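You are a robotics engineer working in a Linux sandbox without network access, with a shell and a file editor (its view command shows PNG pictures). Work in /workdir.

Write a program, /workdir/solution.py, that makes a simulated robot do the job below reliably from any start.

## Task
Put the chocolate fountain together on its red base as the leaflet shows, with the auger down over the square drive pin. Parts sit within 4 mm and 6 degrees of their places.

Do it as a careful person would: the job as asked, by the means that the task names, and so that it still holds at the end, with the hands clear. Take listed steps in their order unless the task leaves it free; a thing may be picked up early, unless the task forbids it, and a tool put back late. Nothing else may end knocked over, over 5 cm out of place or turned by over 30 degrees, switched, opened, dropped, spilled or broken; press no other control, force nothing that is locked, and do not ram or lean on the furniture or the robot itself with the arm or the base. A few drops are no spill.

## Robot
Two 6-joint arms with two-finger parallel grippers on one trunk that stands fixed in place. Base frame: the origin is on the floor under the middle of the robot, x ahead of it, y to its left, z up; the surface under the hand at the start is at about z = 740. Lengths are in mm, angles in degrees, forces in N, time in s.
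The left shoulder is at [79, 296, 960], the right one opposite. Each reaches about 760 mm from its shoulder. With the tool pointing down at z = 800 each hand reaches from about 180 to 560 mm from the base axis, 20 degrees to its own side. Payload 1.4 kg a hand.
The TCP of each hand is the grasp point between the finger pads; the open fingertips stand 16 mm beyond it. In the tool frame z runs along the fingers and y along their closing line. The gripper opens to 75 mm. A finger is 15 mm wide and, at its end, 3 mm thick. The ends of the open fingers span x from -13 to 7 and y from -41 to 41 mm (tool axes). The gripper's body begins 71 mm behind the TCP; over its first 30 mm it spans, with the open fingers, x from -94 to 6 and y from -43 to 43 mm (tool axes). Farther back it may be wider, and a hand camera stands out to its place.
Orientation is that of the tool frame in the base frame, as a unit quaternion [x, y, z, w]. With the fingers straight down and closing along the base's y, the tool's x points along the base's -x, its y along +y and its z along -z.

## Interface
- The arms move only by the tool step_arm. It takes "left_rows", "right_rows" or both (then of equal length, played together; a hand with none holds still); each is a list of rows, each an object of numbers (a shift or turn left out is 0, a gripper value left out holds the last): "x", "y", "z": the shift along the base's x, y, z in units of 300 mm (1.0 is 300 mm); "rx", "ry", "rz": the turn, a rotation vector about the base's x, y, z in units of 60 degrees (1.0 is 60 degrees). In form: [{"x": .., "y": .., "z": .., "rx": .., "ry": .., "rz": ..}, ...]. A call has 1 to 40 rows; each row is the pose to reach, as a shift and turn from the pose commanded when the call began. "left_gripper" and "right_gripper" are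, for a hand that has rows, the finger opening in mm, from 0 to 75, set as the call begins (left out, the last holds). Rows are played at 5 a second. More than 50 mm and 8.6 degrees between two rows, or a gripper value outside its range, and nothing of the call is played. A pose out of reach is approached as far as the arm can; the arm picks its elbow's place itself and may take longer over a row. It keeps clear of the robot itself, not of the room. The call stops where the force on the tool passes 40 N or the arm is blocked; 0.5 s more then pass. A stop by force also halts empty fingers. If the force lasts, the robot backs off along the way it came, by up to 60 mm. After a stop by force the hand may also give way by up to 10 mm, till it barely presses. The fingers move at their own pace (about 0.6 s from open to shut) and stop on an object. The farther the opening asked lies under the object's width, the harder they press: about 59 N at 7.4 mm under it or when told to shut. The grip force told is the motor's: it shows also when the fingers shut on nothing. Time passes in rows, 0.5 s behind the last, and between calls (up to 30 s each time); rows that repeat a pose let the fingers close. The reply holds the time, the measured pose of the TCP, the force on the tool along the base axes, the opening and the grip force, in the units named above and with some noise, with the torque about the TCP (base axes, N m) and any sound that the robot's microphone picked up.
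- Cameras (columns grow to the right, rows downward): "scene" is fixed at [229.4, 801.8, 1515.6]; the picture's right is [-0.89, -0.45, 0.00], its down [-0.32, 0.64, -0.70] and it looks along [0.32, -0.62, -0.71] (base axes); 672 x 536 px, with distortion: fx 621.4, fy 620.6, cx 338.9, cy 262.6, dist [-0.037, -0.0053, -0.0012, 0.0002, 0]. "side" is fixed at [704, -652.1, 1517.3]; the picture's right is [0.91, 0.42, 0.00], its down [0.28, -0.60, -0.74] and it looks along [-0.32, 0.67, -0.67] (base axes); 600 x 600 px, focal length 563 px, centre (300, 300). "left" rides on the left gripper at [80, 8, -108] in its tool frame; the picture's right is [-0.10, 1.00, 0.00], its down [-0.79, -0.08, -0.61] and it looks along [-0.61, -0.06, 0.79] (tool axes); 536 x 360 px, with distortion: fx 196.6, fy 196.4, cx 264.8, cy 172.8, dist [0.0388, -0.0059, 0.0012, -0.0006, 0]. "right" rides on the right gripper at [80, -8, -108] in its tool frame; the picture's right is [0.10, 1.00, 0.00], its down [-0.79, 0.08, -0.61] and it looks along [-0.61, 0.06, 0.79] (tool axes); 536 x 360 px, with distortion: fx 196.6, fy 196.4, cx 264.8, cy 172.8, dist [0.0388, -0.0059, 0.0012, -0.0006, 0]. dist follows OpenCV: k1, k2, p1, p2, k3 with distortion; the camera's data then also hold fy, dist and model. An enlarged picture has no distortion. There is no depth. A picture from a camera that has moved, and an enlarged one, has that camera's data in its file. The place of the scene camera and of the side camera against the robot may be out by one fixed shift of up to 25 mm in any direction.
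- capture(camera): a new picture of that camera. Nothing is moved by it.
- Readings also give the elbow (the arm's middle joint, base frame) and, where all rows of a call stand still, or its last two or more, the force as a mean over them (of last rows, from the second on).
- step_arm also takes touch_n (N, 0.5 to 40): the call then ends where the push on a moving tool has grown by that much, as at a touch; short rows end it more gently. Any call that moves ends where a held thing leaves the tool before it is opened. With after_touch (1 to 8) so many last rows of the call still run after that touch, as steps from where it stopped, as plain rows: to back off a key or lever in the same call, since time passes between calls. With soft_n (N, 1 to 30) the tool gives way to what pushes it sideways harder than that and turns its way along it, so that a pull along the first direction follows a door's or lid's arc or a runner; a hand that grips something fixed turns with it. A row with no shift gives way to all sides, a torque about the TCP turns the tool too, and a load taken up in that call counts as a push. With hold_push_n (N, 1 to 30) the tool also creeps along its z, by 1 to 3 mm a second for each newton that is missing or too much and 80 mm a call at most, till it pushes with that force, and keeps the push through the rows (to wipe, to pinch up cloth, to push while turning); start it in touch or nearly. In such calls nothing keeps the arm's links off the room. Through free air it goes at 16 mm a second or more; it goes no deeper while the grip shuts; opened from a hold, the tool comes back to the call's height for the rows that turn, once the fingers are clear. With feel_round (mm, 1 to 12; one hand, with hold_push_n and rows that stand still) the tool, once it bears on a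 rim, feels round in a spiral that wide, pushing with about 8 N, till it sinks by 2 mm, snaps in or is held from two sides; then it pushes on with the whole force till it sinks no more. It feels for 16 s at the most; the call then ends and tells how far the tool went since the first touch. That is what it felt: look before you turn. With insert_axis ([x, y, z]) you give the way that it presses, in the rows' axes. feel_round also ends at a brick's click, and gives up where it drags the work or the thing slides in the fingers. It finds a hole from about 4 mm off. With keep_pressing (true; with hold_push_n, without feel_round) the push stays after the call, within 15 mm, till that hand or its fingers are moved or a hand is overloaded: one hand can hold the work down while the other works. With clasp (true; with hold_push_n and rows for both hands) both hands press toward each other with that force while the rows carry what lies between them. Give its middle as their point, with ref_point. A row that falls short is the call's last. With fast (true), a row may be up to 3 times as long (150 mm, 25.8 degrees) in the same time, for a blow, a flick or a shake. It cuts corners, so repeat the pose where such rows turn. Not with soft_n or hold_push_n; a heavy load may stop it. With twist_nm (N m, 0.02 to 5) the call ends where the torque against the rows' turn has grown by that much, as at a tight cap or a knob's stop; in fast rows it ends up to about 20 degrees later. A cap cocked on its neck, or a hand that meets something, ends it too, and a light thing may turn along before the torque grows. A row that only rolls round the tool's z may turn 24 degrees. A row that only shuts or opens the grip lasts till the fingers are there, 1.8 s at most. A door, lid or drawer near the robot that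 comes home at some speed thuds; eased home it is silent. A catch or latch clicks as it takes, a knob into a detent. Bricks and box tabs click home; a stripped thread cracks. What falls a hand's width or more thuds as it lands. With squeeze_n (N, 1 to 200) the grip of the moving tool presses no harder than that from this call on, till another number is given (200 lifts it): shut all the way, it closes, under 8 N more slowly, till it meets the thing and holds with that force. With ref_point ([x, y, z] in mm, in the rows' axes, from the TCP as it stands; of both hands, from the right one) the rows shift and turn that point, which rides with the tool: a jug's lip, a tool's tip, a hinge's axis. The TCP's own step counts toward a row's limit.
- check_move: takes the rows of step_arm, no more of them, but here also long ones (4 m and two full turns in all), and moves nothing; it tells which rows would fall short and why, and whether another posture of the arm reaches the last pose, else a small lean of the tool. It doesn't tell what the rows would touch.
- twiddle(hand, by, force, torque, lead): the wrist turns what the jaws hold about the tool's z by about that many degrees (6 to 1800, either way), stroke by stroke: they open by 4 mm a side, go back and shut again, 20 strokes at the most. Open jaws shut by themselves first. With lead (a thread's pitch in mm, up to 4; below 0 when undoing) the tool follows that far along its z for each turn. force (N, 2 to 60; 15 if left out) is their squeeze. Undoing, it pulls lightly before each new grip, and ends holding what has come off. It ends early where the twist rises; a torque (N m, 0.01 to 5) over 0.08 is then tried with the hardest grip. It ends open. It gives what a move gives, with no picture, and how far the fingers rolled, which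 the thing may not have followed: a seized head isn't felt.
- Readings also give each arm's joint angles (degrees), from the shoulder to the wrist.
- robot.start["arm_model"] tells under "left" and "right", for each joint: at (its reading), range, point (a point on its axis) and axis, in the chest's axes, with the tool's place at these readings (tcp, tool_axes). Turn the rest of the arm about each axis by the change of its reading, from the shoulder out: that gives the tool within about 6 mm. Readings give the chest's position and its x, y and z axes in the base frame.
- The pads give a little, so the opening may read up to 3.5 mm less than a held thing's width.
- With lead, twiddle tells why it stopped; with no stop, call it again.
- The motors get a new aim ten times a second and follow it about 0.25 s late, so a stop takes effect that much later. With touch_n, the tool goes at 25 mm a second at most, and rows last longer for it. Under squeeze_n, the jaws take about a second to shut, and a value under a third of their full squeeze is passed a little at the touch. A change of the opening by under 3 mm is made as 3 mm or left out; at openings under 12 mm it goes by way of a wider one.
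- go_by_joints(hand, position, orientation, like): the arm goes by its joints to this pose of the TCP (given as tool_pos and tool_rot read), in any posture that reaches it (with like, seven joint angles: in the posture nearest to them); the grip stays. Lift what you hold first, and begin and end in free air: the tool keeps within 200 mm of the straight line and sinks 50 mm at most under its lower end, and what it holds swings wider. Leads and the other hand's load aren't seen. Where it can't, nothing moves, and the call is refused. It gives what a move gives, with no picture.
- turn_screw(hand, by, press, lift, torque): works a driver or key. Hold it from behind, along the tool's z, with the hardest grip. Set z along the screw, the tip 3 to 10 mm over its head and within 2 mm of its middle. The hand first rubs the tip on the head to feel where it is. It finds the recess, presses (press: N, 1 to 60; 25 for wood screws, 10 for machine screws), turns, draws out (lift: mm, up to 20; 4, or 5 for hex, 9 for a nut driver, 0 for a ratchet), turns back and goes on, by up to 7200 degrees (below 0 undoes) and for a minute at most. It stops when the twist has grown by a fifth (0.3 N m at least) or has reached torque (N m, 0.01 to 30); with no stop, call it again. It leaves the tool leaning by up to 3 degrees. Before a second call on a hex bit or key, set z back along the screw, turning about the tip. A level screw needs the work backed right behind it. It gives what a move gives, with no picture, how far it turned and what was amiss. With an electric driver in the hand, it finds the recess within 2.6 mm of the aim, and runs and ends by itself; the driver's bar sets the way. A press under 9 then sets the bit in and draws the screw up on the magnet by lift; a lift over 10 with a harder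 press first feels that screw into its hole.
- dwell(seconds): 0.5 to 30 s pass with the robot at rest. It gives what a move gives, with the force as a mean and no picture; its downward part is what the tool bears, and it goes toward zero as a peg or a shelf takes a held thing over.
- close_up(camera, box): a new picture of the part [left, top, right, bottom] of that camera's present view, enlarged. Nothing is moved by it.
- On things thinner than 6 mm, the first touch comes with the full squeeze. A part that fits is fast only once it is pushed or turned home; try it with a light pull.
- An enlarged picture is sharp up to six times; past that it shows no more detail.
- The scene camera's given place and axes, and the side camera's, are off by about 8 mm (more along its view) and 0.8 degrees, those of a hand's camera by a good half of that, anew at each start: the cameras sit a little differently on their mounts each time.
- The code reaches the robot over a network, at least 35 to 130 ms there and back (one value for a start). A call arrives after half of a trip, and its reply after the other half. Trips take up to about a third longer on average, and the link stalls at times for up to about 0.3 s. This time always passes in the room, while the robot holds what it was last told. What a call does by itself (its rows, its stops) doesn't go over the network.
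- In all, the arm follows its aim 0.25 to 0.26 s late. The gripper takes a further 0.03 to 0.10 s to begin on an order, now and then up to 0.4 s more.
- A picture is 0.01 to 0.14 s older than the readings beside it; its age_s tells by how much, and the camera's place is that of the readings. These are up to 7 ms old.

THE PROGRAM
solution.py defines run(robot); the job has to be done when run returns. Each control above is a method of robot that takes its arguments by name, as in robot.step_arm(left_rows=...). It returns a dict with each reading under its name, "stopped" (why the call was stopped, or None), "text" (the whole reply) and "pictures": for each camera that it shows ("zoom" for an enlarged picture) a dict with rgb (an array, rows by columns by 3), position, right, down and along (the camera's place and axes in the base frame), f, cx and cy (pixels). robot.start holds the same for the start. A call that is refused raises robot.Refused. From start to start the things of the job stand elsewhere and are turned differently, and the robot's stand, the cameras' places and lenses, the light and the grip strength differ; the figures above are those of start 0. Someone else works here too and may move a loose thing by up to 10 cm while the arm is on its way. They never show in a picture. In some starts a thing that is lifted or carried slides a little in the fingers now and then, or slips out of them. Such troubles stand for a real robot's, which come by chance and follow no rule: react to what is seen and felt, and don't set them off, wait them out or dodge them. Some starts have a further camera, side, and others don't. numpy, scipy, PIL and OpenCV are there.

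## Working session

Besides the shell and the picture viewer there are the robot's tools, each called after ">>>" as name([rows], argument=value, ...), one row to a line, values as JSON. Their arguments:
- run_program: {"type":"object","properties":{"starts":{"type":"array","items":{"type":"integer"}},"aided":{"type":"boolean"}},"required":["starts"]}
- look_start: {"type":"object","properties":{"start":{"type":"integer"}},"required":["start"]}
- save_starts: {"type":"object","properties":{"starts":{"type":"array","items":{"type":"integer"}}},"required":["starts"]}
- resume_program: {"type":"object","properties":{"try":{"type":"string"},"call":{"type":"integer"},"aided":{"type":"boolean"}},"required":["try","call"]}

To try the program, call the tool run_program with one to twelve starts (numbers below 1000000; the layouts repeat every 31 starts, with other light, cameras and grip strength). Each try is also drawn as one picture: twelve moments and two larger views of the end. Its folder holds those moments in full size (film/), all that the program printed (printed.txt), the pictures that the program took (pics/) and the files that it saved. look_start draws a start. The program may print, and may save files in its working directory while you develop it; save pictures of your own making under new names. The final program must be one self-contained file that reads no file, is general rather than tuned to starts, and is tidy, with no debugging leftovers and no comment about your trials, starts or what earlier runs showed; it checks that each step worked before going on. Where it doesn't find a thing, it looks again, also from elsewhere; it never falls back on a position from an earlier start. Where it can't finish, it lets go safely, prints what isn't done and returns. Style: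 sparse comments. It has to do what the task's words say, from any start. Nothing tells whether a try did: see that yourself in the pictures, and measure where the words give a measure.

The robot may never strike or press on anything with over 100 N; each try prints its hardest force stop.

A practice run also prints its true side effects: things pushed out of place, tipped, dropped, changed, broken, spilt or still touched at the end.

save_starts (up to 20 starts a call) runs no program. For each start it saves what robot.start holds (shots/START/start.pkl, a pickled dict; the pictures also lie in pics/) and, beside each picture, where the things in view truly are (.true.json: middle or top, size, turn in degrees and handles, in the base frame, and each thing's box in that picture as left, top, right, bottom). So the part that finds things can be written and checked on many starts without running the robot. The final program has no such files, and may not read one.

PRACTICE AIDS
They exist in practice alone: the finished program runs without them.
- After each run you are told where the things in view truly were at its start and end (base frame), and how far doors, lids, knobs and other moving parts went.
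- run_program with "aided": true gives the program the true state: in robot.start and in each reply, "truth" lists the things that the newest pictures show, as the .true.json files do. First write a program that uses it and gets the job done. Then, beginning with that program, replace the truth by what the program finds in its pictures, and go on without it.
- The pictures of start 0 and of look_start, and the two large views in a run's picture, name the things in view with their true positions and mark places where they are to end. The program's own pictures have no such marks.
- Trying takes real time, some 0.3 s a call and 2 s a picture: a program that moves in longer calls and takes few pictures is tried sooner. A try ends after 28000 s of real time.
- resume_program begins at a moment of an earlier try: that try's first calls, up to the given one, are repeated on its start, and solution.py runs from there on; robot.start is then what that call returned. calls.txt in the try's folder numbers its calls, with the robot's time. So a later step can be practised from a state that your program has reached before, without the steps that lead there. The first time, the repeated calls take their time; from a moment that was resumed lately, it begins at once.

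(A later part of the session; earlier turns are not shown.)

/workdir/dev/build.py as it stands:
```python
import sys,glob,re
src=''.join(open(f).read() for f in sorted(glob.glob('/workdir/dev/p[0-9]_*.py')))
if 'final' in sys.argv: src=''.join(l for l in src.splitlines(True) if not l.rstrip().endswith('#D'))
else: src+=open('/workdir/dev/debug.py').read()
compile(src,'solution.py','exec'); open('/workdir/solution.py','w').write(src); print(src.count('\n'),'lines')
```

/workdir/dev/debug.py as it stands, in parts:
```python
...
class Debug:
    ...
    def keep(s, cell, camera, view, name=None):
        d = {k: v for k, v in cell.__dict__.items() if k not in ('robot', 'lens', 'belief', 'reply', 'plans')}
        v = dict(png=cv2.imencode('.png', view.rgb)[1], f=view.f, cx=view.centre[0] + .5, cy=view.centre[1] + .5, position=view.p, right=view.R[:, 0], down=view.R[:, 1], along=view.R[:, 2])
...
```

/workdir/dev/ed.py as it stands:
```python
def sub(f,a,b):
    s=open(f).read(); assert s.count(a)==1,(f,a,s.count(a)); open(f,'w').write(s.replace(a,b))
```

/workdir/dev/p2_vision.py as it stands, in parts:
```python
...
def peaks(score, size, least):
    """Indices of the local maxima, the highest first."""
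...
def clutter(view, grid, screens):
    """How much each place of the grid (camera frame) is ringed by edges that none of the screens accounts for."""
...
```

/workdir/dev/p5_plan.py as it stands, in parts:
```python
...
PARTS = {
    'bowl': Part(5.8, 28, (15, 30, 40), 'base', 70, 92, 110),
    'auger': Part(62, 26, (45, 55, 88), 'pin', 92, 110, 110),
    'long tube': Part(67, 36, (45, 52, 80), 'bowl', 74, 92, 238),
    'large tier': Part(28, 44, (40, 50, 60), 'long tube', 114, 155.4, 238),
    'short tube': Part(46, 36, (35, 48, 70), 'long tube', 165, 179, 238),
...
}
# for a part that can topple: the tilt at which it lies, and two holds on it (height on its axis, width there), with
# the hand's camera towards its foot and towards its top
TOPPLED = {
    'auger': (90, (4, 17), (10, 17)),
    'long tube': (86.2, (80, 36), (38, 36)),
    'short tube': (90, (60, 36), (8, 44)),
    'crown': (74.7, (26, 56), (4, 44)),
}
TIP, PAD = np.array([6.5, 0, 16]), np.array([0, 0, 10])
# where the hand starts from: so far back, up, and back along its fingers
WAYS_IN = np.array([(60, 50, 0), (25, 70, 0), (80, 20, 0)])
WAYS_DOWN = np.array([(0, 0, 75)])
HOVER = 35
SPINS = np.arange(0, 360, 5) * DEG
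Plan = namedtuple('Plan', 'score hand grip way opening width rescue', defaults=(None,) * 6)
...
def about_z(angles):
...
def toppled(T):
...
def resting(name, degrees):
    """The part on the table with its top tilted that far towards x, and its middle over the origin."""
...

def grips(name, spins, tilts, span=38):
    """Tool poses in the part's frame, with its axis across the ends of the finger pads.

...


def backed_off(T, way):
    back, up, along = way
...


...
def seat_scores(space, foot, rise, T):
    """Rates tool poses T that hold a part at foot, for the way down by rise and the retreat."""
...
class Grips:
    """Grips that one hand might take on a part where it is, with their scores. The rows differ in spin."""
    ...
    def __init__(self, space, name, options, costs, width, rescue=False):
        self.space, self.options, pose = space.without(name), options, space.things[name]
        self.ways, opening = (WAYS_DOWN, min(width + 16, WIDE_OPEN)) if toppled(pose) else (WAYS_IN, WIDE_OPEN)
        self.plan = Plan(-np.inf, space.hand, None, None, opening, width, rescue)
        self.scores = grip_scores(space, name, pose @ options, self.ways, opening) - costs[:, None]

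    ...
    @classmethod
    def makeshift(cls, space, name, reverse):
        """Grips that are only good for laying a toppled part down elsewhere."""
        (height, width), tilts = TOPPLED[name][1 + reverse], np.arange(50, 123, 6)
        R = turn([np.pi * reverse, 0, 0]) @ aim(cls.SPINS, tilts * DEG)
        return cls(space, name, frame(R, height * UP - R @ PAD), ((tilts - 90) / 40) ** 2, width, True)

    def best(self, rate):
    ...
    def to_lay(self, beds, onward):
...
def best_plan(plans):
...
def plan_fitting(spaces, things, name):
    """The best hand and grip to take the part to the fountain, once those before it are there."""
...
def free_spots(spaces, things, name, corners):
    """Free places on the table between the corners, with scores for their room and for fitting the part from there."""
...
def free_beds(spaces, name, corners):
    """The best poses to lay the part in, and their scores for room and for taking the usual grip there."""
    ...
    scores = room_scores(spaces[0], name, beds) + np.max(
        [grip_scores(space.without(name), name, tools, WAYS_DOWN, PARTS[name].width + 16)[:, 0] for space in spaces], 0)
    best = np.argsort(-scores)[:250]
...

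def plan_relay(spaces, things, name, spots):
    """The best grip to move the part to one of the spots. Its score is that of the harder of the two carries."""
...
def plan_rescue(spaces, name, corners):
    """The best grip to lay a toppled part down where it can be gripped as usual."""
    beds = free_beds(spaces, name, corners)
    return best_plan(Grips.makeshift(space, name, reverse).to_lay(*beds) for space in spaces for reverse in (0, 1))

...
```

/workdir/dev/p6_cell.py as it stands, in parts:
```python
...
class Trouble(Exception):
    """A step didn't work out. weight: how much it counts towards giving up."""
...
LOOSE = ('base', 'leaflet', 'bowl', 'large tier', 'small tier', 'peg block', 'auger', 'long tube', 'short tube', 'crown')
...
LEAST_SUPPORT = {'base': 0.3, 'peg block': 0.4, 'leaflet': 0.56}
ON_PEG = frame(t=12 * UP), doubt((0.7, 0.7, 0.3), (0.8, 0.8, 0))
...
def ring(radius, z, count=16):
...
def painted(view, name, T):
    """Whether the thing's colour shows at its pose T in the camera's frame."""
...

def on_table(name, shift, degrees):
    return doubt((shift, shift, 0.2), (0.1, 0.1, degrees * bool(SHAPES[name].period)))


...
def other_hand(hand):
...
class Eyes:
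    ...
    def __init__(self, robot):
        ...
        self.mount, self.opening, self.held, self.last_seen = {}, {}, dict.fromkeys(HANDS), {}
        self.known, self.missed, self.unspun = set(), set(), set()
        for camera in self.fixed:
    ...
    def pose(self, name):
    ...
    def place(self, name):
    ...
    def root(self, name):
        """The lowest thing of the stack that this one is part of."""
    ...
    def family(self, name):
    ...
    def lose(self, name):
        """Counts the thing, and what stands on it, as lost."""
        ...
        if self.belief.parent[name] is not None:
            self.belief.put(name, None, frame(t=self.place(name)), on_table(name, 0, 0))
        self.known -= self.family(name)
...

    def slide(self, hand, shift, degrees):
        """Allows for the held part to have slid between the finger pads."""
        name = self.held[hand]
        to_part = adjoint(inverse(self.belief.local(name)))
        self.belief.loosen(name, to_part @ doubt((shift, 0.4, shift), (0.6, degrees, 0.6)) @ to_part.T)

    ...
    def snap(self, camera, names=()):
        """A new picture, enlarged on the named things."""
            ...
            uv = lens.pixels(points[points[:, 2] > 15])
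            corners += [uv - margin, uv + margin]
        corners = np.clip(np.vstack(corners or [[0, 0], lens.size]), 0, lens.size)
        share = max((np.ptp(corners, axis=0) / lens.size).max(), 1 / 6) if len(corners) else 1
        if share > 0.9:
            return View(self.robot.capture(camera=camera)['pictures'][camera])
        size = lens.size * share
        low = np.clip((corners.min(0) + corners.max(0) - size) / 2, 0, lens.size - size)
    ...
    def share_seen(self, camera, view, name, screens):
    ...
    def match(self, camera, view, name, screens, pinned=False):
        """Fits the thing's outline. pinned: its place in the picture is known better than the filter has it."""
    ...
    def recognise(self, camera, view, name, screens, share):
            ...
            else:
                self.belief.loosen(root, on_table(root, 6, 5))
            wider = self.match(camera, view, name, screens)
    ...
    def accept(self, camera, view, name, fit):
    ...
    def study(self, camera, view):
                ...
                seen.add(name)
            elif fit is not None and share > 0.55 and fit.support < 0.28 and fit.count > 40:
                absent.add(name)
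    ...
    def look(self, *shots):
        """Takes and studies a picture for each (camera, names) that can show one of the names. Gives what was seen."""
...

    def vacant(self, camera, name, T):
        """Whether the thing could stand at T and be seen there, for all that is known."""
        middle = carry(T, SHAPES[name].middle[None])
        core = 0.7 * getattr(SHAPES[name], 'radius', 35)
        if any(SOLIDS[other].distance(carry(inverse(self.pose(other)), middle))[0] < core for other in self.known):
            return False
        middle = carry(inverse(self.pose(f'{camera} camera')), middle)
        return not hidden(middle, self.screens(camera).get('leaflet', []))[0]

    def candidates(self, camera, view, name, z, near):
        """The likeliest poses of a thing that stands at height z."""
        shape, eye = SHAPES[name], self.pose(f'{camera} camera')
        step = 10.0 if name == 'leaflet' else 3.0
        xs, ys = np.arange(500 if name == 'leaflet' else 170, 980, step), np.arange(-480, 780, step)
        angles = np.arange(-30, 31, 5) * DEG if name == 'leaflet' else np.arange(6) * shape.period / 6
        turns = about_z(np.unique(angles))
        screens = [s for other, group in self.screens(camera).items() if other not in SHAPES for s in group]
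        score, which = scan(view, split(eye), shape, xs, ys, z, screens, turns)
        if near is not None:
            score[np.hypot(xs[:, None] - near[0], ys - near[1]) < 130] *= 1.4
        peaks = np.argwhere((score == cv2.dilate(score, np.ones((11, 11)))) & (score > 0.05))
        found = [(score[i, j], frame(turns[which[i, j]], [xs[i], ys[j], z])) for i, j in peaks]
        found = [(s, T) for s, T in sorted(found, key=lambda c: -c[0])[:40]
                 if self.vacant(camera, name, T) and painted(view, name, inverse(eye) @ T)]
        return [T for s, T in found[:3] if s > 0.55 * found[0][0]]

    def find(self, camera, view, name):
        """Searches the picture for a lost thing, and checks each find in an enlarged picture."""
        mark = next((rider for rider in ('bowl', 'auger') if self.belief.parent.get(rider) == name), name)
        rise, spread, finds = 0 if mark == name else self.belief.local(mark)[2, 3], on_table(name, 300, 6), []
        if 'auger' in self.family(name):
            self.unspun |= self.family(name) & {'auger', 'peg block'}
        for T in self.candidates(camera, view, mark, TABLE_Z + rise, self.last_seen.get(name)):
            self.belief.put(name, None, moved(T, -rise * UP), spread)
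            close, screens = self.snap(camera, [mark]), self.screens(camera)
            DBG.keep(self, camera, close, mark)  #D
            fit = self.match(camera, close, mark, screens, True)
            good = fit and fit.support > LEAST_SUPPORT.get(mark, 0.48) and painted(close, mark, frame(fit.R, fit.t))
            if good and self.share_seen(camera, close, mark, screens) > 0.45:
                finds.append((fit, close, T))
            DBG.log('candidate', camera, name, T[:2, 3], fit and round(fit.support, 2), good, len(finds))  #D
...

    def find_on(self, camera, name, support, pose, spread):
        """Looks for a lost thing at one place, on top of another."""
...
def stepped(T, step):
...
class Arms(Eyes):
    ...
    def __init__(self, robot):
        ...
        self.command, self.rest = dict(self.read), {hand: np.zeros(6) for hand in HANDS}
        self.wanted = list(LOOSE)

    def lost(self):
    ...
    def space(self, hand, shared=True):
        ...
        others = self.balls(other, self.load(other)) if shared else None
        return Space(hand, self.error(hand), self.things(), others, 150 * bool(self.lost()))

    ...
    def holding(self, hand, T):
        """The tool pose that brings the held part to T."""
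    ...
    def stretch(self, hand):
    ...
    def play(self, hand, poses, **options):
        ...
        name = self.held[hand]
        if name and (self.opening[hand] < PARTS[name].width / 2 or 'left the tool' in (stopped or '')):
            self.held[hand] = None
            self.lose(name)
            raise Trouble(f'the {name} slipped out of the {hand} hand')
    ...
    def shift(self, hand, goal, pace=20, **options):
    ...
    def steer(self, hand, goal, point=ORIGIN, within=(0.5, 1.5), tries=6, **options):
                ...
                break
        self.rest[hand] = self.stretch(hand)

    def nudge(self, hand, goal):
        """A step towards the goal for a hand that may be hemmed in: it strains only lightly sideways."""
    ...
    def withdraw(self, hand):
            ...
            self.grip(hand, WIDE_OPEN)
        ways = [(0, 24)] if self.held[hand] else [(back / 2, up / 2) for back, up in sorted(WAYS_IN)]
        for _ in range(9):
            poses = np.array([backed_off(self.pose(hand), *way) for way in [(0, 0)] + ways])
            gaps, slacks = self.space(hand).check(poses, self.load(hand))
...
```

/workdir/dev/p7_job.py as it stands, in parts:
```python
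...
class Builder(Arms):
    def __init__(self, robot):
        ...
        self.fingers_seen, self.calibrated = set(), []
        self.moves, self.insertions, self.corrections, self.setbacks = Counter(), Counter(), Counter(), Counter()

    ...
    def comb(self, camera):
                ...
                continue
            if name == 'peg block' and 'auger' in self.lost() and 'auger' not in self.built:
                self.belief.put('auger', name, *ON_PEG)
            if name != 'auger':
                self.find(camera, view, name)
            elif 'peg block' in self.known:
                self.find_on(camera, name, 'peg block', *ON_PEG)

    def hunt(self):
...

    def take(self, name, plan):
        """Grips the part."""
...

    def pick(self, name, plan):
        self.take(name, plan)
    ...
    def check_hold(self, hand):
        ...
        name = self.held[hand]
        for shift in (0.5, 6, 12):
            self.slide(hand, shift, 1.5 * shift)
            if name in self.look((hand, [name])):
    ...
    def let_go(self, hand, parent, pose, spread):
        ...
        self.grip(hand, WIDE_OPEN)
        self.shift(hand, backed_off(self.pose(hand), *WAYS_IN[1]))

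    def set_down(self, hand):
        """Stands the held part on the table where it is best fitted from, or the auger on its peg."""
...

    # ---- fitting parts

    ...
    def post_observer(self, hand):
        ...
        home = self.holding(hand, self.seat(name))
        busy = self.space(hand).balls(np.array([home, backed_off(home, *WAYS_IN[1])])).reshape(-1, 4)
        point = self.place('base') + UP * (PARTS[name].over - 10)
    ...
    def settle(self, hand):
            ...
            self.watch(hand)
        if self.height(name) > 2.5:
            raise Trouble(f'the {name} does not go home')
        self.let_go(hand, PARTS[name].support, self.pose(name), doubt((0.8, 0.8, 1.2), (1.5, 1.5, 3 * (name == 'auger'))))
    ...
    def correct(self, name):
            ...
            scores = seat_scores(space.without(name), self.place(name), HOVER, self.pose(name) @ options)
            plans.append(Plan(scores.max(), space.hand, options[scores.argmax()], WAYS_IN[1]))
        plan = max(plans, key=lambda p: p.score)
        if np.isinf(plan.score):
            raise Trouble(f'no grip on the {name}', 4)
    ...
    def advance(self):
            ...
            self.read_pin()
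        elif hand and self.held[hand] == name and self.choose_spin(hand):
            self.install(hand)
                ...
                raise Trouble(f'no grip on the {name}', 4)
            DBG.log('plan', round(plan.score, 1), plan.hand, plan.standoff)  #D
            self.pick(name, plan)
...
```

```bash
cd /workdir/dev; cat > /tmp/e1.py <<'E'
from ed import sub
f='p5_plan.py'
sub(f,'''# for a part that can topple: the tilt at which it lies, and two holds on it (height on its axis, width there), with
# the hand's camera towards its foot and towards its top
TOPPLED = {
    'auger': (90, (4, 17), (10, 17)),
    'long tube': (86.2, (80, 36), (38, 36)),
    'short tube': (90, (60, 36), (8, 44)),
    'crown': (74.7, (26, 56), (4, 44)),
}
TIP, PAD = np.array([6.5, 0, 16]), np.array([0, 0, 10])''','''# for a part that can topple: the tilt at which it lies, and holds on it (height on its axis, width there)
TOPPLED = {
    'auger': (90, [(5, 17), (10, 17)]),
    'long tube': (86.2, [(82, 36), (36, 36)]),
    'short tube': (90, [(60, 36), (8, 44)]),
    'crown': (74.7, [(26, 56), (4, 44)]),
}
TIP, PAD = np.array([6.5, 0, 16]), np.array([0, 0, 12])''')
sub(f,'''        self.ways, opening = (WAYS_DOWN, min(width + 16, WIDE_OPEN)) if toppled(pose) else (WAYS_IN, WIDE_OPEN)
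''','''        self.ways, opening = (WAYS_DOWN, snug(name)) if toppled(pose) else (WAYS_IN, WIDE_OPEN)
''')
sub(f,'''    def makeshift(cls, space, name, reverse):
        """Grips that are only good for laying a toppled part down elsewhere."""
        (height, width), tilts = TOPPLED[name][1 + reverse], np.arange(50, 123, 6)
        R = turn([np.pi * reverse, 0, 0]) @ aim(cls.SPINS, tilts * DEG)
        return cls(space, name, frame(R, height * UP - R @ PAD), ((tilts - 90) / 40) ** 2, width, True)
''','''    def makeshift(cls, space, name, height, width):
        """Grips that are only good for laying a toppled part down elsewhere."""
        tilts = np.arange(50, 147, 6)
        R = np.hstack([turn([flip, 0, 0]) @ aim(cls.SPINS, tilts * DEG) for flip in (0, np.pi)])
        return cls(space, name, frame(R, height * UP - R @ PAD), np.tile((tilts - 90) / 40, 2) ** 2, width, True)
''')
sub(f,'''def backed_off(T, way):''','''def snug(name):
    """The opening with which the fingers come down on a toppled part."""
    return min(2 * SHAPES[name].radius + 10, WIDE_OPEN)


def backed_off(T, way):''')
sub(f,"WAYS_DOWN, PARTS[name].width + 16)[:, 0]","WAYS_DOWN, snug(name))[:, 0]")
sub(f,'''    return best_plan(Grips.makeshift(space, name, reverse).to_lay(*beds) for space in spaces for reverse in (0, 1))''',
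'''    return best_plan(Grips.makeshift(space, name, *hold).to_lay(*beds) for space in spaces for hold in TOPPLED[name][1])''')
sub(f,'''def grips(name, spins, tilts, span=38):''','''def fallen_poses(name):
    """The ways in which a part may have come to rest, with its middle over the origin."""
    upright = [resting(name, degrees) for degrees in (0, 180)]
    if name in TOPPLED:
        slanting = frame(about_z(np.arange(0, 360, 4) * DEG)) @ resting(name, TOPPLED[name][0])
    else:
        slanting = [frame(about_z(spin)) @ resting(name, degrees) for spin in SPINS[::4] for degrees in (8, 16, 24)]
    if name == 'auger':
        return (np.array([upright[0], *slanting])[:, None] @ frame(about_z(SPINS[::12]))).reshape(-1, 4, 4)
    return np.array([*upright, *slanting])


def grips(name, spins, tilts, span=38):''')

f='p6_cell.py'
sub(f,'''def on_table(name, shift, degrees):
    return doubt((shift, shift, 0.2), (0.1, 0.1, degrees * bool(SHAPES[name].period)))
''','''def on_table(name, T, shift, degrees, rise=0.2, lean=0.1):
    """The doubt of a thing at T that may be shifted over the table and turned about the upright."""
    to_thing = adjoint(frame(T[:3, :3].T, SHAPES[name].middle))
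    spread = to_thing @ doubt((shift, shift, rise), (lean, lean, degrees)) @ to_thing.T
    spread[5] = spread[:, 5] = spread[5] * bool(SHAPES[name].period)
    return spread
''')
sub(f,'''        self.known, self.missed, self.unspun = set(), set(), set()''','''        self.known, self.missed, self.unspun, self.dropped = set(), set(), set(), set()''')
sub(f,'''            self.belief.put(name, None, frame(t=self.place(name)), on_table(name, 0, 0))''','''            self.belief.put(name, None, frame(t=self.place(name)), doubt(0, 0))''')
sub(f,'''    def slide(self, hand, shift, degrees):
        """Allows for the held part to have slid between the finger pads."""''','''    def slide(self, hand, shift, degrees, askew=0.6):
        """Allows for the held part to have slid between the finger pads."""''')
sub(f,"(0.6, degrees, 0.6))","(askew, degrees, askew))")
sub(f,'''            corners += [uv - margin, uv + margin]
        corners = np.clip''','''            corners += [uv - margin, uv + margin]
        return self.enlarge(camera, corners)

    def enlarge(self, camera, corners):
        lens = self.lens[camera]
        corners = np.clip''')
sub(f,"self.belief.loosen(root, on_table(root, 6, 5))","self.belief.loosen(root, on_table(root, self.pose(root), 6, 5))")
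sub(f,"elif fit is not None and share > 0.55 and fit.support < 0.28 and fit.count > 40:","elif fit and fit.count > 40 and share > 0.35 and fit.support < (0.28 if share > 0.55 else 0.15):")
s=open(f).read()
a=s.index("    def vacant(self"); b=s.index("    def find_on(self")
s=s[:a]+'''    def vacant(self, camera, name, T):
        """Whether the thing could be at T and be seen there, for all that is known."""
        shape = SHAPES[name]
        points, core = carry(T, np.array([shape.middle, 5 * UP])), [0.7 * min(getattr(shape, 'radius', 35), 35), 2]
        if any((SOLIDS[other].distance(carry(inverse(self.pose(other)), points)) < core).any() for other in self.known):
            return False
        points = carry(inverse(self.pose(f'{camera} camera')), points)
        return not hidden(points, self.screens(camera).get('leaflet', []))[0]

    def fixtures(self, camera):
        return [s for other, group in self.screens(camera).items() if other not in SHAPES for s in group]

    def standing(self, camera, view, name, z, near):
        """The likeliest poses of a thing that stands at height z."""
        shape, eye = SHAPES[name], self.pose(f'{camera} camera')
        step = 10.0 if name == 'leaflet' else 3.0
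        xs, ys = np.arange(500 if name == 'leaflet' else 170, 980, step), np.arange(-480, 780, step)
        angles = np.arange(-30, 31, 5) * DEG if name == 'leaflet' else np.arange(6) * shape.period / 6
        poses = frame(about_z(np.unique(angles)), z * UP)
        scores = scan(view, eye, shape, xs, ys, self.fixtures(camera), poses)
        if near is not None:
            scores[:, np.hypot(xs[:, None] - near[0], ys - near[1]) < 130] *= 1.4
        found = [(scores[:, i, j].max(), moved(poses[scores[:, i, j].argmax()], [xs[i], ys[j], 0]))
                 for i, j in peaks(scores.max(0), 11, 0.05)[:40]]
        found = [(s, T) for s, T in found if self.vacant(camera, name, T) and painted(view, name, inverse(eye) @ T)]
        return [T for s, T in found[:3] if s > 0.55 * found[0][0]]

    def sites(self, camera, view, name):
        """Places where a part may have fallen: where the table isn't bare, in the bowl, on the peg block."""
        grid = np.stack(np.broadcast_arrays(np.arange(190, 850, 5.0)[:, None], np.arange(-480, 780, 5.0), TABLE_Z), -1)
        screens = [s for group in self.screens(camera).values() for s in group]
        score = clutter(view, carry(inverse(self.pose(f'{camera} camera')), grid + 12 * UP), screens)
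        score = score / (1 + (length((grid - self.last_seen[name])[..., :2]) / 300) ** 2) * (grid[..., 0] > 210)
        DBG.log('sites', [(grid[i, j, :2], round(float(score[i, j]), 3)) for i, j in peaks(np.float32(score), 15, 0.004)[:5]])  #D
        sites = [(grid[i, j], 55) for i, j in peaks(np.float32(score), 15, max(0.004, score.max() / 3))[:3]]
        if name == 'auger' and 'peg block' in self.known:
            sites.insert(0, (self.place('peg block') + 12 * UP, 36))
        return sites + [(self.place('bowl') + 4 * UP, 76)] * ('bowl' in self.known)

    def finds_standing(self, camera, view, name):
        """Yields (fit, its picture, the thing fitted, pose, doubt) for each place where the thing may stand."""
        mark = next((rider for rider in ('bowl', 'auger') if self.belief.parent.get(rider) == name), name)
        rise = 0 if mark == name else self.belief.local(mark)[2, 3]
        for T in self.standing(camera, view, mark, TABLE_Z + rise, self.last_seen.get(name)):
            T, spread = moved(T, -rise * UP), on_table(name, T, 300, 6)
            self.belief.put(name, None, T, spread)
            yield self.snap(camera, [mark]), mark, T, spread

    def finds_fallen(self, camera, view, name):
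        shape, eye = SHAPES[name], self.pose(f'{camera} camera')
        for site, reach in self.sites(camera, view, name):
            corners = carry(inverse(eye), site + np.vstack([ring(reach + shape.size, 0), ring(reach, shape.height)]))
            if not view.shows(corners).any():
                continue
            close, steps = self.enlarge(camera, [view.pixels(corners)]), np.arange(-reach, reach + 1, 2.0)
            poses = moved(fallen_poses(name), site)
            scores = scan(close, eye, shape, steps, steps, self.fixtures(camera), poses)
            ranked = [np.unravel_index(k, scores.shape) for k in np.argsort(-scores, axis=None)[:3000]]
            chosen = []
            for k, i, j in ranked:
                T = moved(poses[k], [steps[i], steps[j], 0])
                if len(chosen) < 3 and scores[k, i, j] > max(0.08, 0.75 * scores.max()) and all(
                        T[:3, 2] @ other[:3, 2] < 0.98 or length(T[:3, 3] - other[:3, 3]) > 15 for other in chosen):
                    chosen.append(T)
                    DBG.log('fallen', site, round(float(scores[k, i, j]), 2), T[:3, 3], T[:3, 2] * 10)  #D
            for T in chosen:
                leaning = name not in TOPPLED and abs(T[2, 2]) < 0.999 or site[2] > TABLE_Z + 30
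                if self.vacant(camera, name, T):
                    yield close, name, T, on_table(name, T, 30, 5, *((6, 6) if leaning else (0.5, 0.5)))

    def find(self, camera, view, name):
        """Searches the picture for a lost thing, and checks each find in an enlarged picture."""
        def best_of(finds, least, enough):
            best = None
            for close, mark, T, spread in finds:
                self.belief.put(name, None, T, spread)
                screens = self.screens(camera)
                DBG.keep(self, camera, close, mark)  #D
                fit = self.match(camera, close, mark, screens, True)
                good = fit and fit.support > LEAST_SUPPORT.get(mark, least) and painted(close, mark, frame(fit.R, fit.t))
                if good and self.share_seen(camera, close, mark, screens) > 0.45:
                    best = max(best or (0,), (fit.support, fit, close, mark, T, spread), key=lambda find: find[0])
                DBG.log('candidate', camera, name, T[:3, 3], T[:3, 2] * 10, fit and round(fit.support, 2), good)  #D
                fit and DBG.fit(self, camera, close, mark, fit, 1, good)  #D
                DBG.picture(self, camera, close)  #D
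                if best and best[0] > enough:
                    break
            return [best] if best else []

        self.unspun |= self.family(name) & {'auger', 'peg block'} if 'auger' in self.family(name) else set()
        dropped = name in self.dropped
        finds = best_of(self.finds_standing(camera, view, name), 0.55 if dropped else 0.48, 0.68)
        sure = finds and finds[0][0] > (0.75 if dropped else 0.6)
        if name in PARTS and self.last_seen.get(name) is not None and not sure:
            finds += best_of(self.finds_fallen(camera, view, name), 0.55, 0.75)
        if finds:
            _, fit, close, mark, T, spread = max(finds, key=lambda find: find[0])
            self.belief.put(name, None, T, spread)
            self.accept(camera, close, mark, fit)
            self.known |= self.family(name) - {'pin'}

'''+s[b:]
open(f,'w').write(s)
sub(f,'''        self.wanted = list(LOOSE)
''','''        self.wanted, self.taken, self.tried = list(LOOSE), {}, []
''')
sub(f,"150 * bool(self.lost()))","150 * bool(self.lost()), self.tried)")
sub(f,'''        if name and (self.opening[hand] < PARTS[name].width / 2 or 'left the tool' in (stopped or '')):
            self.held[hand] = None
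''','''        if name and (self.opening[hand] < self.taken[hand].width / 2 or 'left the tool' in (stopped or '')):
            self.held[hand] = None
            self.dropped.add(name)
''')
sub(f,'''                break
        self.rest[hand] = self.stretch(hand)
''','''                break
            if length(self.stretch(hand)[:3]) > 22:
                self.shift(hand, stepped(self.pose(hand), -self.stretch(hand)))
                raise Trouble(f'the {hand} hand is held up')
        self.rest[hand] = self.stretch(hand)
''')
sub(f,'''        ways = [(0, 24)] if self.held[hand] else [(back / 2, up / 2) for back, up in sorted(WAYS_IN)]
        for _ in range(9):
            poses = np.array([backed_off(self.pose(hand), *way) for way in [(0, 0)] + ways])''','''        ways = [(0, 24, 0)] if self.held[hand] else [*WAYS_IN[[1, 0, 2]] / 2, *WAYS_DOWN / 2]
        for _ in range(9):
            poses = np.array([backed_off(self.pose(hand), way) for way in [ORIGIN] + ways])''')

f='p7_job.py'
sub(f,'''            if name == 'peg block' and 'auger' in self.lost() and 'auger' not in self.built:
                self.belief.put('auger', name, *ON_PEG)
            if name != 'auger':
                self.find(camera, view, name)
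            elif 'peg block' in self.known:
                self.find_on(camera, name, 'peg block', *ON_PEG)
''','''            if name == 'peg block' and 'auger' in set(self.lost()) - set(self.built) - self.dropped:
                self.belief.put('auger', name, *ON_PEG)
            if name == 'auger' and 'peg block' in self.known:
                self.find_on(camera, name, 'peg block', *ON_PEG)
            if name not in self.known and (name != 'auger' or last is not None):
                self.find(camera, view, name)
''')
s=open(f).read()
a=s.index("    def take(self, name, plan):"); b=s.index("    def pick(self")
s=s[:a]+'''    def arrive(self, hand, goal):
        """Travels to the goal and makes sure that all things are still in their places."""
        self.park(other_hand(hand))
        self.travel(hand, goal)
        self.look((hand, ()), *[(camera, ()) for camera in self.fixed])
        before = set(self.known)
        self.recheck()
        if before - self.known:
            raise Trouble('something has been moved')

    def take(self, name, plan):
        """Grips the part."""
        hand, axes = plan.hand, (self.pose(name) @ plan.grip)[:3, :3]
        out, first = (np.array([0, 0, 1]), 30) if toppled(self.pose(name)) else (np.array([0, 1, 0]), 12)

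        def goal(short=0):
            T = self.pose(name)
            spin = turn_vector(axes @ (T @ plan.grip)[:3, :3].T) @ T[:3, 2]
            lead = wrap(spin / (2 * np.pi), 0.5) * Auger.PITCH * (name == 'auger' and not plan.rescue)
            return backed_off(T @ frame(turn(UP * spin), UP * lead) @ plan.grip, short * out)

        def fail(what):
            self.grip(hand, plan.opening)
            self.shift(hand, backed_off(goal(), plan.way), touch_n=20)
            self.missed.add(self.root(name))
            self.lose(name)
            raise Trouble(f'the {name} {what}')

        def sight(strict):
            if name not in self.look((hand, [name])) and (strict or self.root(name) in self.missed):
                fail('is not where it was')

        self.arrive(hand, backed_off(goal(), plan.way))
        if abs(self.opening[hand] - plan.opening) > 3:
            self.grip(hand, plan.opening)
        self.unspun |= {name} & {'auger'}
        sight(True)
        self.tried.append(goal())
        self.shift(hand, goal(first))
        sight(False)
        self.steer(hand, goal(first / 2.4), within=(1, 2), tries=2)
        self.steer(hand, goal(), within=(1, 1.2), tries=3, touch_n=15)
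        sight(False)
        self.steer(hand, goal(), within=(0.8, 0.8), tries=3, touch_n=15)
        DBG.log('grip miss', (inverse(goal()) @ self.pose(hand))[:3, 3].round(1))  #D
        if length(goal()[:3, 3] - self.place(hand)) > 5 + 2 * self.misgrips[name]:
            self.misgrips[name] += 1
            fail('is not reached')
        self.grip(hand, 0)
        most = plan.opening - 6 if plan.rescue else plan.width + 1.5
        if not plan.width - 4.5 - 2 * min(self.misgrips[name], 2) < self.opening[hand] < most:
            self.misgrips[name] += 1
            fail('is not well between the fingers')
        T = inverse(self.pose(hand)) @ self.pose(name)
        R = turn(righting(T[:3, 2], unit(T[:3, 2] * [1, 0, 1]))) @ T[:3, :3]
        self.belief.put(name, hand, frame(R, T[:3, 3] * [1, 0, 1]), doubt(1.5, (2, 2, 5 * (name == 'auger'))))
        self.belief.loosen(hand, doubt(1, 0.3))
        self.held[hand], self.taken[hand] = name, plan
        if abs(self.opening[hand] - plan.width + 1.5) > 2.5:
            self.slide(hand, 2, 4, 6)
        DBG.inhand(self, hand)  #D

'''+s[b:]
a=s.index("    def set_down(self, hand):"); b=s.index("    # ---- fitting parts")
s=s[:a]+'''    def places(self, hand):
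        """Poses in which the held part can be left, and scores for going on from there."""
        name = self.held[hand]
        if self.taken[hand].rescue:
            beds, onward = free_beds(self.spaces(), name, self.corners())
            return beds @ frame(about_z(-bearing_from(ORIGIN, self.belief.local(name)[2]))), onward
        spots, onward = map(np.array, zip(*self.spots(name), (ORIGIN, -np.inf)))
        return frame(about_z(SPINS), spots[:, None]).reshape(-1, 4, 4), np.repeat(onward, len(SPINS))

    def set_down(self, hand):
        """Leaves the held part on the table where it is best fitted from, or the auger on its peg."""
        name = self.held[hand]
        pegged = name == 'auger' and 'peg block' in self.known and not self.taken[hand].rescue
        poses, onward = self.places(hand)
        scores = seat_scores(self.space(hand, False), self.peg() if pegged else ORIGIN, HOVER,
                             self.holding(hand, poses)) + onward
        if not np.isfinite(scores).any():
            raise Trouble(f'no place to put the {name} down', 4)
        R, foot = split(poses[scores.argmax()])
        DBG.log('set down', name, foot, R[:, 2] * 10, round(scores.max(), 1))  #D

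        def target(height):
            return frame(R, (self.peg() if pegged else foot) + height * UP)

        self.arrive(hand, self.holding(hand, target(HOVER + 20 * pegged)))
        self.check_hold(hand)
        self.look(*[(camera, [name]) for camera in self.fixed])
        self.align(hand, target(12 + 18 * pegged))
        height = self.lower(hand, target, -3, 18 if pegged else -10)
        self.press(hand, -1)
        if height > 5:
            raise Trouble(f'the {name} does not reach the table')
        rest = frame(R, [*self.place(name)[:2], target(0)[2, 3]])
        self.let_go(hand, 'peg block' if pegged else None, rest, on_table(name, rest, 2, 10))
        if name not in self.look((hand, [name])):
            self.lose(name)

    def peg(self):
        return (self.pose('peg block') @ ON_PEG[0])[:3, 3]

    def corners(self):
        return np.array(list(self.homes.values()))

    def spots(self, name):
        if name == 'auger' and 'peg block' in self.known:
            return [(self.peg(), 0)]
        return free_spots(self.spaces(), self.things(), name, self.corners())

    def make_way(self):
        """Moves a part that would be hard to fit from where it is. Gives whether there was one."""
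        spaces, things, todo = self.spaces(), self.things(), self.todo()
        for name in todo:
            direct = plan_fitting(spaces, things, name).score
            if direct < AWKWARD and self.root(name) == name and (self.moves[name] < 2 or np.isinf(direct)):
                plan = plan_relay(spaces, things, name, self.spots(name))
                if name in TOPPLED and toppled(things[name]):
                    rescue = plan_rescue(spaces, name, self.corners())
                    plan = best_plan([plan, rescue._replace(score=rescue.score - 1)])
                DBG.log('relay?', name, round(direct, 1), round(plan.score, 1), plan.hand, plan.rescue)  #D
                if plan.score > max(direct + 1.5, -25 if name == todo[0] else AWKWARD):
                    self.pick(name, plan)
                    self.moves[name] += 1
                    self.set_down(plan.hand)
                    return True
        return False

'''+s[b:]
open(f,'w').write(s)
sub(f,'''        self.moves, self.insertions, self.corrections, self.setbacks = Counter(), Counter(), Counter(), Counter()''',
'''        self.moves, self.misgrips, self.insertions, self.corrections, self.setbacks = (Counter() for _ in range(5))''')
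sub(f,'''        for shift in (0.5, 6, 12):
            self.slide(hand, shift, 1.5 * shift)''','''        for shift in (0.5, 6, 12):
            self.slide(hand, shift, 1.5 * shift, 0.6 + shift / 2)''')
sub(f,"backed_off(self.pose(hand), *WAYS_IN[1])","backed_off(self.pose(hand), WAYS_IN[1])")
sub(f,"backed_off(home, *WAYS_IN[1])","backed_off(home, WAYS_IN[1])")
sub(f,'''        if self.height(name) > 2.5:
''','''        if self.height(name) > 2.5 or self.misfit(name) > 1.3 + 0.3 * self.insertions[name]:
''')
sub(f,'''            plans.append(Plan(scores.max(), space.hand, options[scores.argmax()], WAYS_IN[1]))
        plan = max(plans, key=lambda p: p.score)
''','''            plans.append(Plan(scores.max(), space.hand, options[scores.argmax()], WAYS_IN[1], WIDE_OPEN,
                              PARTS[name].width, False))
        plan = best_plan(plans)
''')
sub(f,"elif hand and self.held[hand] == name and self.choose_spin(hand):","elif hand and self.held[hand] == name and not self.taken[hand].rescue and self.choose_spin(hand):")
sub(f,"plan.hand, plan.standoff)  #D","plan.hand, plan.way)  #D")
E
python3 /tmp/e1.py 2>&1 || (PYTHONPATH=. python3 /tmp/e1.py); python3 build.py; python3 -m pyflakes ../solution.py 2>/dev/null | head
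```

```text
Traceback (most recent call last):
  File "/tmp/e1.py", line 1, in <module>
    from ed import sub
ModuleNotFoundError: No module named 'ed'
2224 lines
```

```bash
cd /workdir/dev; cat > x_inject.py <<'E'

PATIENCE = 60
_travel = Builder.travel
def travel(self, hand, goal):
    name = self.held[hand]
    if not hasattr(self, 'doomed'):
        DBG.rng = np.random.default_rng(int(self.read['left'][0, 3] * 10))
        self.doomed = {n for n, p in DOOM.items() if DBG.rng.random() < p}
    if name in self.doomed and length(goal[:3, 3] - self.place(hand)) > 100:
        self.doomed.discard(name)
        route = plan_route(self.space(hand), self.pose(hand), goal, self.load(hand), 22)
        row = DBG.rng.integers(1, min(7, len(route) - 2))
        self.play(hand, route[:row])
        opening, self.held[hand] = self.opening[hand], None
        self.play(hand, route[row:row + 2], **{hand + '_gripper': opening + 8})
        self.dropped.add(name); self.lose(name)
        DBG.log('DROP', name, 'row', row, len(route))
        raise Trouble(f'the {name} was dropped on purpose')
    _travel(self, hand, goal)
Builder.travel = travel
E
python3 build.py; cat x_inject.py >> ../solution.py; echo "DOOM = {'auger': 1, 'long tube': 1, 'short tube': 1, 'crown': 1}" >> ../solution.py; python3 t_plan.py 3 28
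```

```text
2224 lines
3   -0.0l  -1.9l  -2.3l  -2.5l  -0.2l  -1.4r  -0.4l 0.9s
28  -0.0l  -5.7l  -2.8l  -2.8r  -1.3l  -0.0l  -0.3l 0.8s
```

>>> run_program(starts=[11,2,22,26], aided=true)

```text
start 11: the program ran to its end; ended at 71 s after 56 calls; force stops 0; side effects: ft bowl is still touched; picture: runs/014_start11/film.png
truly, at the start (base frame, mm): fountain base middle [402.0, 197.0, 795.0], turned -31.0 degrees; fountain bowl middle [396.0, 481.0, 760.0], turned -90.0 degrees; fountain auger middle [720.0, 225.0, 825.0], turned -109.0 degrees; long tower tube middle [568.0, 373.0, 792.0], turned -9.0 degrees; large fountain tier middle [359.0, -5.0, 760.0], turned -85.0 degrees; short tower tube middle [569.0, 287.0, 778.0], turned 62.0 degrees; small fountain tier middle [477.0, -175.0, 758.0], turned -154.0 degrees; fountain crown middle [531.0, -54.0, 755.0], turned 160.0 degrees
truly, at the end (base frame, mm): fountain base middle [402.0, 197.0, 795.0], turned -31.0 degrees; fountain bowl middle [397.0, 481.0, 796.0], turned -90.0 degrees; fountain auger middle [720.0, 225.0, 825.0], turned -109.0 degrees; long tower tube middle [568.0, 373.0, 792.0], turned -9.0 degrees; large fountain tier middle [359.0, -5.0, 760.0], turned -85.0 degrees; short tower tube middle [569.0, 287.0, 778.0], turned 62.0 degrees; small fountain tier middle [477.0, -175.0, 758.0], turned -154.0 degrees; fountain crown middle [531.0, -54.0, 755.0], turned 160.0 degrees; peg block middle [720.0, 225.0, 755.0], turned -109.0 degrees
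w in views])
                         ~~~~~~~~~~^^^^^^^^^^^^^^
  File "solution.py", line 1291, in study
    DBG.keep(self, camera, view)  #D
    ~~~~~~~~^^^^^^^^^^^^^^^^^^^^
  File "solution.py", line 2190, in keep
    pickle.dump(dict(cell=d, belief=cell.belief.__dict__, camera=camera, view=v, name=name, truth=s.truth), open(f'dbg/{s.n:03d}.pkl', 'wb'))
    ~~~~~~~~~~~^^^^^^^^^^^^^^^^^^^^^^^^^^^^^^^^^^^^^^^^^^^^^^^^^^^^^^^^^^^^^^^^^^^^^^^^^^^^^^^^^^^^^^^^^^^^^^^^^^^^^^^^^^^^^^^^^^^^^^^^^^^^^^
_pickle.PicklingError: Can't pickle <class '<run_path>.Plan'>: import of module '<run_path>' failed

start 2: the program ran to its end; ended at 67 s after 52 calls; force stops 0; side effects: ft bowl is still touched; picture: runs/014_start2/film.png
truly, at the start (base frame, mm): fountain base middle [471.0, 259.0, 795.0], turned -87.0 degrees; fountain bowl middle [406.0, 588.0, 760.0], turned 178.0 degrees; fountain auger middle [509.0, 418.0, 825.0], turned -55.0 degrees; long tower tube middle [669.0, 291.0, 792.0], turned 139.0 degrees; large fountain tier middle [368.0, 36.0, 760.0], turned -81.0 degrees; short tower tube middle [373.0, 383.0, 778.0], turned 86.0 degrees; small fountain tier middle [341.0, -147.0, 758.0], turned 80.0 degrees; fountain crown middle [459.0, -127.0, 755.0], turned 48.0 degrees; peg block middle [509.0, 418.0, 755.0], turned -55.0 degrees
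truly, at the end (base frame, mm): fountain base middle [471.0, 259.0, 795.0], turned -87.0 degrees; fountain bowl middle [404.0, 589.0, 798.0], turned 179.0 degrees; fountain auger middle [509.0, 418.0, 825.0], turned -55.0 degrees; long tower tube middle [669.0, 291.0, 792.0], turned 139.0 degrees; large fountain tier middle [368.0, 36.0, 760.0], turned -81.0 degrees; short tower tube middle [373.0, 383.0, 778.0], turned 86.0 degrees; small fountain tier middle [341.0, -147.0, 758.0], turned 80.0 degrees; fountain crown middle [459.0, -127.0, 755.0], turned 48.0 degrees; peg block middle [509.0, 418.0, 755.0], turned -55.0 degrees; red plug middle [404.0, -735.0, 747.0], turned -90.0 degrees; red lead middle [297.0, -800.0, 743.0]
w in views])
                         ~~~~~~~~~~^^^^^^^^^^^^^^
  File "solution.py", line 1291, in study
    DBG.keep(self, camera, view)  #D
    ~~~~~~~~^^^^^^^^^^^^^^^^^^^^
  File "solution.py", line 2190, in keep
    pickle.dump(dict(cell=d, belief=cell.belief.__dict__, camera=camera, view=v, name=name, truth=s.truth), open(f'dbg/{s.n:03d}.pkl', 'wb'))
    ~~~~~~~~~~~^^^^^^^^^^^^^^^^^^^^^^^^^^^^^^^^^^^^^^^^^^^^^^^^^^^^^^^^^^^^^^^^^^^^^^^^^^^^^^^^^^^^^^^^^^^^^^^^^^^^^^^^^^^^^^^^^^^^^^^^^^^^^^
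_pickle.PicklingError: Can't pickle <class '<run_path>.Plan'>: import of module '<run_path>' failed

start 22: the program ran to its end; ended at 67 s after 48 calls; force stops 0; side effects: ft bowl is still touched; picture: runs/014_start22/film.png
truly, at the start (base frame, mm): fountain base middle [432.0, 265.0, 795.0], turned 119.0 degrees; fountain bowl middle [556.0, 642.0, 760.0], turned 80.0 degrees; fountain auger middle [631.0, 412.0, 825.0], turned -80.0 degrees; long tower tube middle [629.0, 312.0, 792.0], turned 53.0 degrees; large fountain tier middle [489.0, 27.0, 760.0], turned -75.0 degrees; short tower tube middle [646.0, 196.0, 778.0], turned 98.0 degrees; small fountain tier middle [476.0, -194.0, 758.0], turned -6.0 degrees; fountain crown middle [317.0, 8.0, 755.0], turned 15.0 degrees
truly, at the end (base frame, mm): fountain base middle [432.0, 265.0, 795.0], turned 119.0 degrees; fountain bowl middle [556.0, 642.0, 796.0], turned 80.0 degrees; fountain auger middle [631.0, 412.0, 825.0], turned -80.0 degrees; long tower tube middle [629.0, 312.0, 792.0], turned 53.0 degrees; large fountain tier middle [489.0, 27.0, 760.0], turned -75.0 degrees; short tower tube middle [646.0, 196.0, 778.0], turned 98.0 degrees; small fountain tier middle [476.0, -194.0, 758.0], turned -6.0 degrees; fountain crown middle [317.0, 8.0, 755.0], turned 15.0 degrees; peg block middle [631.0, 412.0, 755.0], turned -80.0 degrees; red plug middle [454.0, -735.0, 747.0], turned -90.0 degrees; red lead middle [347.0, -800.0, 743.0]
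w in views])
                         ~~~~~~~~~~^^^^^^^^^^^^^^
  File "solution.py", line 1291, in study
    DBG.keep(self, camera, view)  #D
    ~~~~~~~~^^^^^^^^^^^^^^^^^^^^
  File "solution.py", line 2190, in keep
    pickle.dump(dict(cell=d, belief=cell.belief.__dict__, camera=camera, view=v, name=name, truth=s.truth), open(f'dbg/{s.n:03d}.pkl', 'wb'))
    ~~~~~~~~~~~^^^^^^^^^^^^^^^^^^^^^^^^^^^^^^^^^^^^^^^^^^^^^^^^^^^^^^^^^^^^^^^^^^^^^^^^^^^^^^^^^^^^^^^^^^^^^^^^^^^^^^^^^^^^^^^^^^^^^^^^^^^^^^
_pickle.PicklingError: Can't pickle <class '<run_path>.Plan'>: import of module '<run_path>' failed

start 26: the program ran to its end; ended at 68 s after 56 calls; force stops 0; side effects: ft bowl is still touched; picture: runs/014_start26/film.png
truly, at the start (base frame, mm): fountain base middle [545.0, 224.0, 795.0], turned -7.0 degrees; fountain bowl middle [603.0, 592.0, 760.0], turned 2.0 degrees; fountain auger middle [765.0, 304.0, 825.0], turned -130.0 degrees; long tower tube middle [525.0, 390.0, 792.0], turned -38.0 degrees; large fountain tier middle [392.0, 3.0, 760.0], turned -89.0 degrees; short tower tube middle [353.0, 151.0, 778.0], turned 71.0 degrees; small fountain tier middle [375.0, -158.0, 758.0], turned -25.0 degrees; fountain crown middle [549.0, -124.0, 755.0], turned -159.0 degrees
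truly, at the end (base frame, mm): fountain base middle [545.0, 224.0, 795.0], turned -7.0 degrees; fountain bowl middle [600.0, 592.0, 801.0], turned 2.0 degrees; fountain auger middle [765.0, 304.0, 825.0], turned -130.0 degrees; long tower tube middle [525.0, 390.0, 792.0], turned -38.0 degrees; large fountain tier middle [392.0, 3.0, 760.0], turned -89.0 degrees; short tower tube middle [353.0, 151.0, 778.0], turned 71.0 degrees; small fountain tier middle [375.0, -158.0, 758.0], turned -25.0 degrees; fountain crown middle [549.0, -124.0, 755.0], turned -159.0 degrees; peg block middle [765.0, 304.0, 755.0], turned -130.0 degrees
w in views])
                         ~~~~~~~~~~^^^^^^^^^^^^^^
  File "solution.py", line 1291, in study
    DBG.keep(self, camera, view)  #D
    ~~~~~~~~^^^^^^^^^^^^^^^^^^^^
  File "solution.py", line 2190, in keep
    pickle.dump(dict(cell=d, belief=cell.belief.__dict__, camera=camera, view=v, name=name, truth=s.truth), open(f'dbg/{s.n:03d}.pkl', 'wb'))
    ~~~~~~~~~~~^^^^^^^^^^^^^^^^^^^^^^^^^^^^^^^^^^^^^^^^^^^^^^^^^^^^^^^^^^^^^^^^^^^^^^^^^^^^^^^^^^^^^^^^^^^^^^^^^^^^^^^^^^^^^^^^^^^^^^^^^^^^^^
_pickle.PicklingError: Can't pickle <class '<run_path>.Plan'>: import of module '<run_path>' failed
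```

```bash
cd /workdir/dev; sed -i "s/'reply', 'plans')/'reply', 'taken')/" debug.py; cat > lint.py <<'E'
import ast,sys,builtins,re
src=open('/workdir/solution.py').read(); tree=ast.parse(src)
defined=set(dir(builtins)); attrs=set()
for n in ast.walk(tree):
    if isinstance(n,(ast.FunctionDef,ast.ClassDef)): defined.add(n.name); attrs.add(n.name)
    elif isinstance(n,ast.Name) and not isinstance(n.ctx,ast.Load): defined.add(n.id); attrs.add(n.id)
    elif isinstance(n,ast.arg): defined.add(n.arg)
    elif isinstance(n,ast.alias): defined.add((n.asname or n.name).split('.')[0])
    elif isinstance(n,ast.ExceptHandler) and n.name: defined.add(n.name)
    elif isinstance(n,ast.Attribute) and not isinstance(n.ctx,ast.Load): attrs.add(n.attr)
for n in ast.walk(tree):
    if isinstance(n,ast.Name) and n.id not in defined: print('undefined',n.id,n.lineno)
    if isinstance(n,ast.Attribute) and isinstance(n.value,ast.Name) and n.value.id=='self' and n.attr not in attrs: print('attr',n.attr,n.lineno)
for n in ast.walk(tree):
    if isinstance(n,(ast.FunctionDef,ast.ClassDef)) and len(re.findall(r'\b'+n.name+r'\b',src))<2: print('unused',n.name)
for n in tree.body:
    if isinstance(n,ast.Assign):
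        for t in ast.walk(n.targets[0]):
            if isinstance(t,ast.Name) and len(re.findall(r'\b'+t.id+r'\b',src))<2: print('unused',t.id)
if 'DBG' not in src:
    for i,l in enumerate(src.split('\n')):
        if len(l)>124: print('long',i+1,len(l))
E
cat > inj.sh <<'E'
cd /workdir/dev; python3 build.py; cat x_inject.py >> ../solution.py; echo "DOOM = $1" >> ../solution.py; python3 lint.py
E
rm -rf ../runs/014*; sh inj.sh "{'auger': 1, 'long tube': 1, 'short tube': 1, 'crown': 1}"
```

```text
2224 lines
unused __getattr__
```

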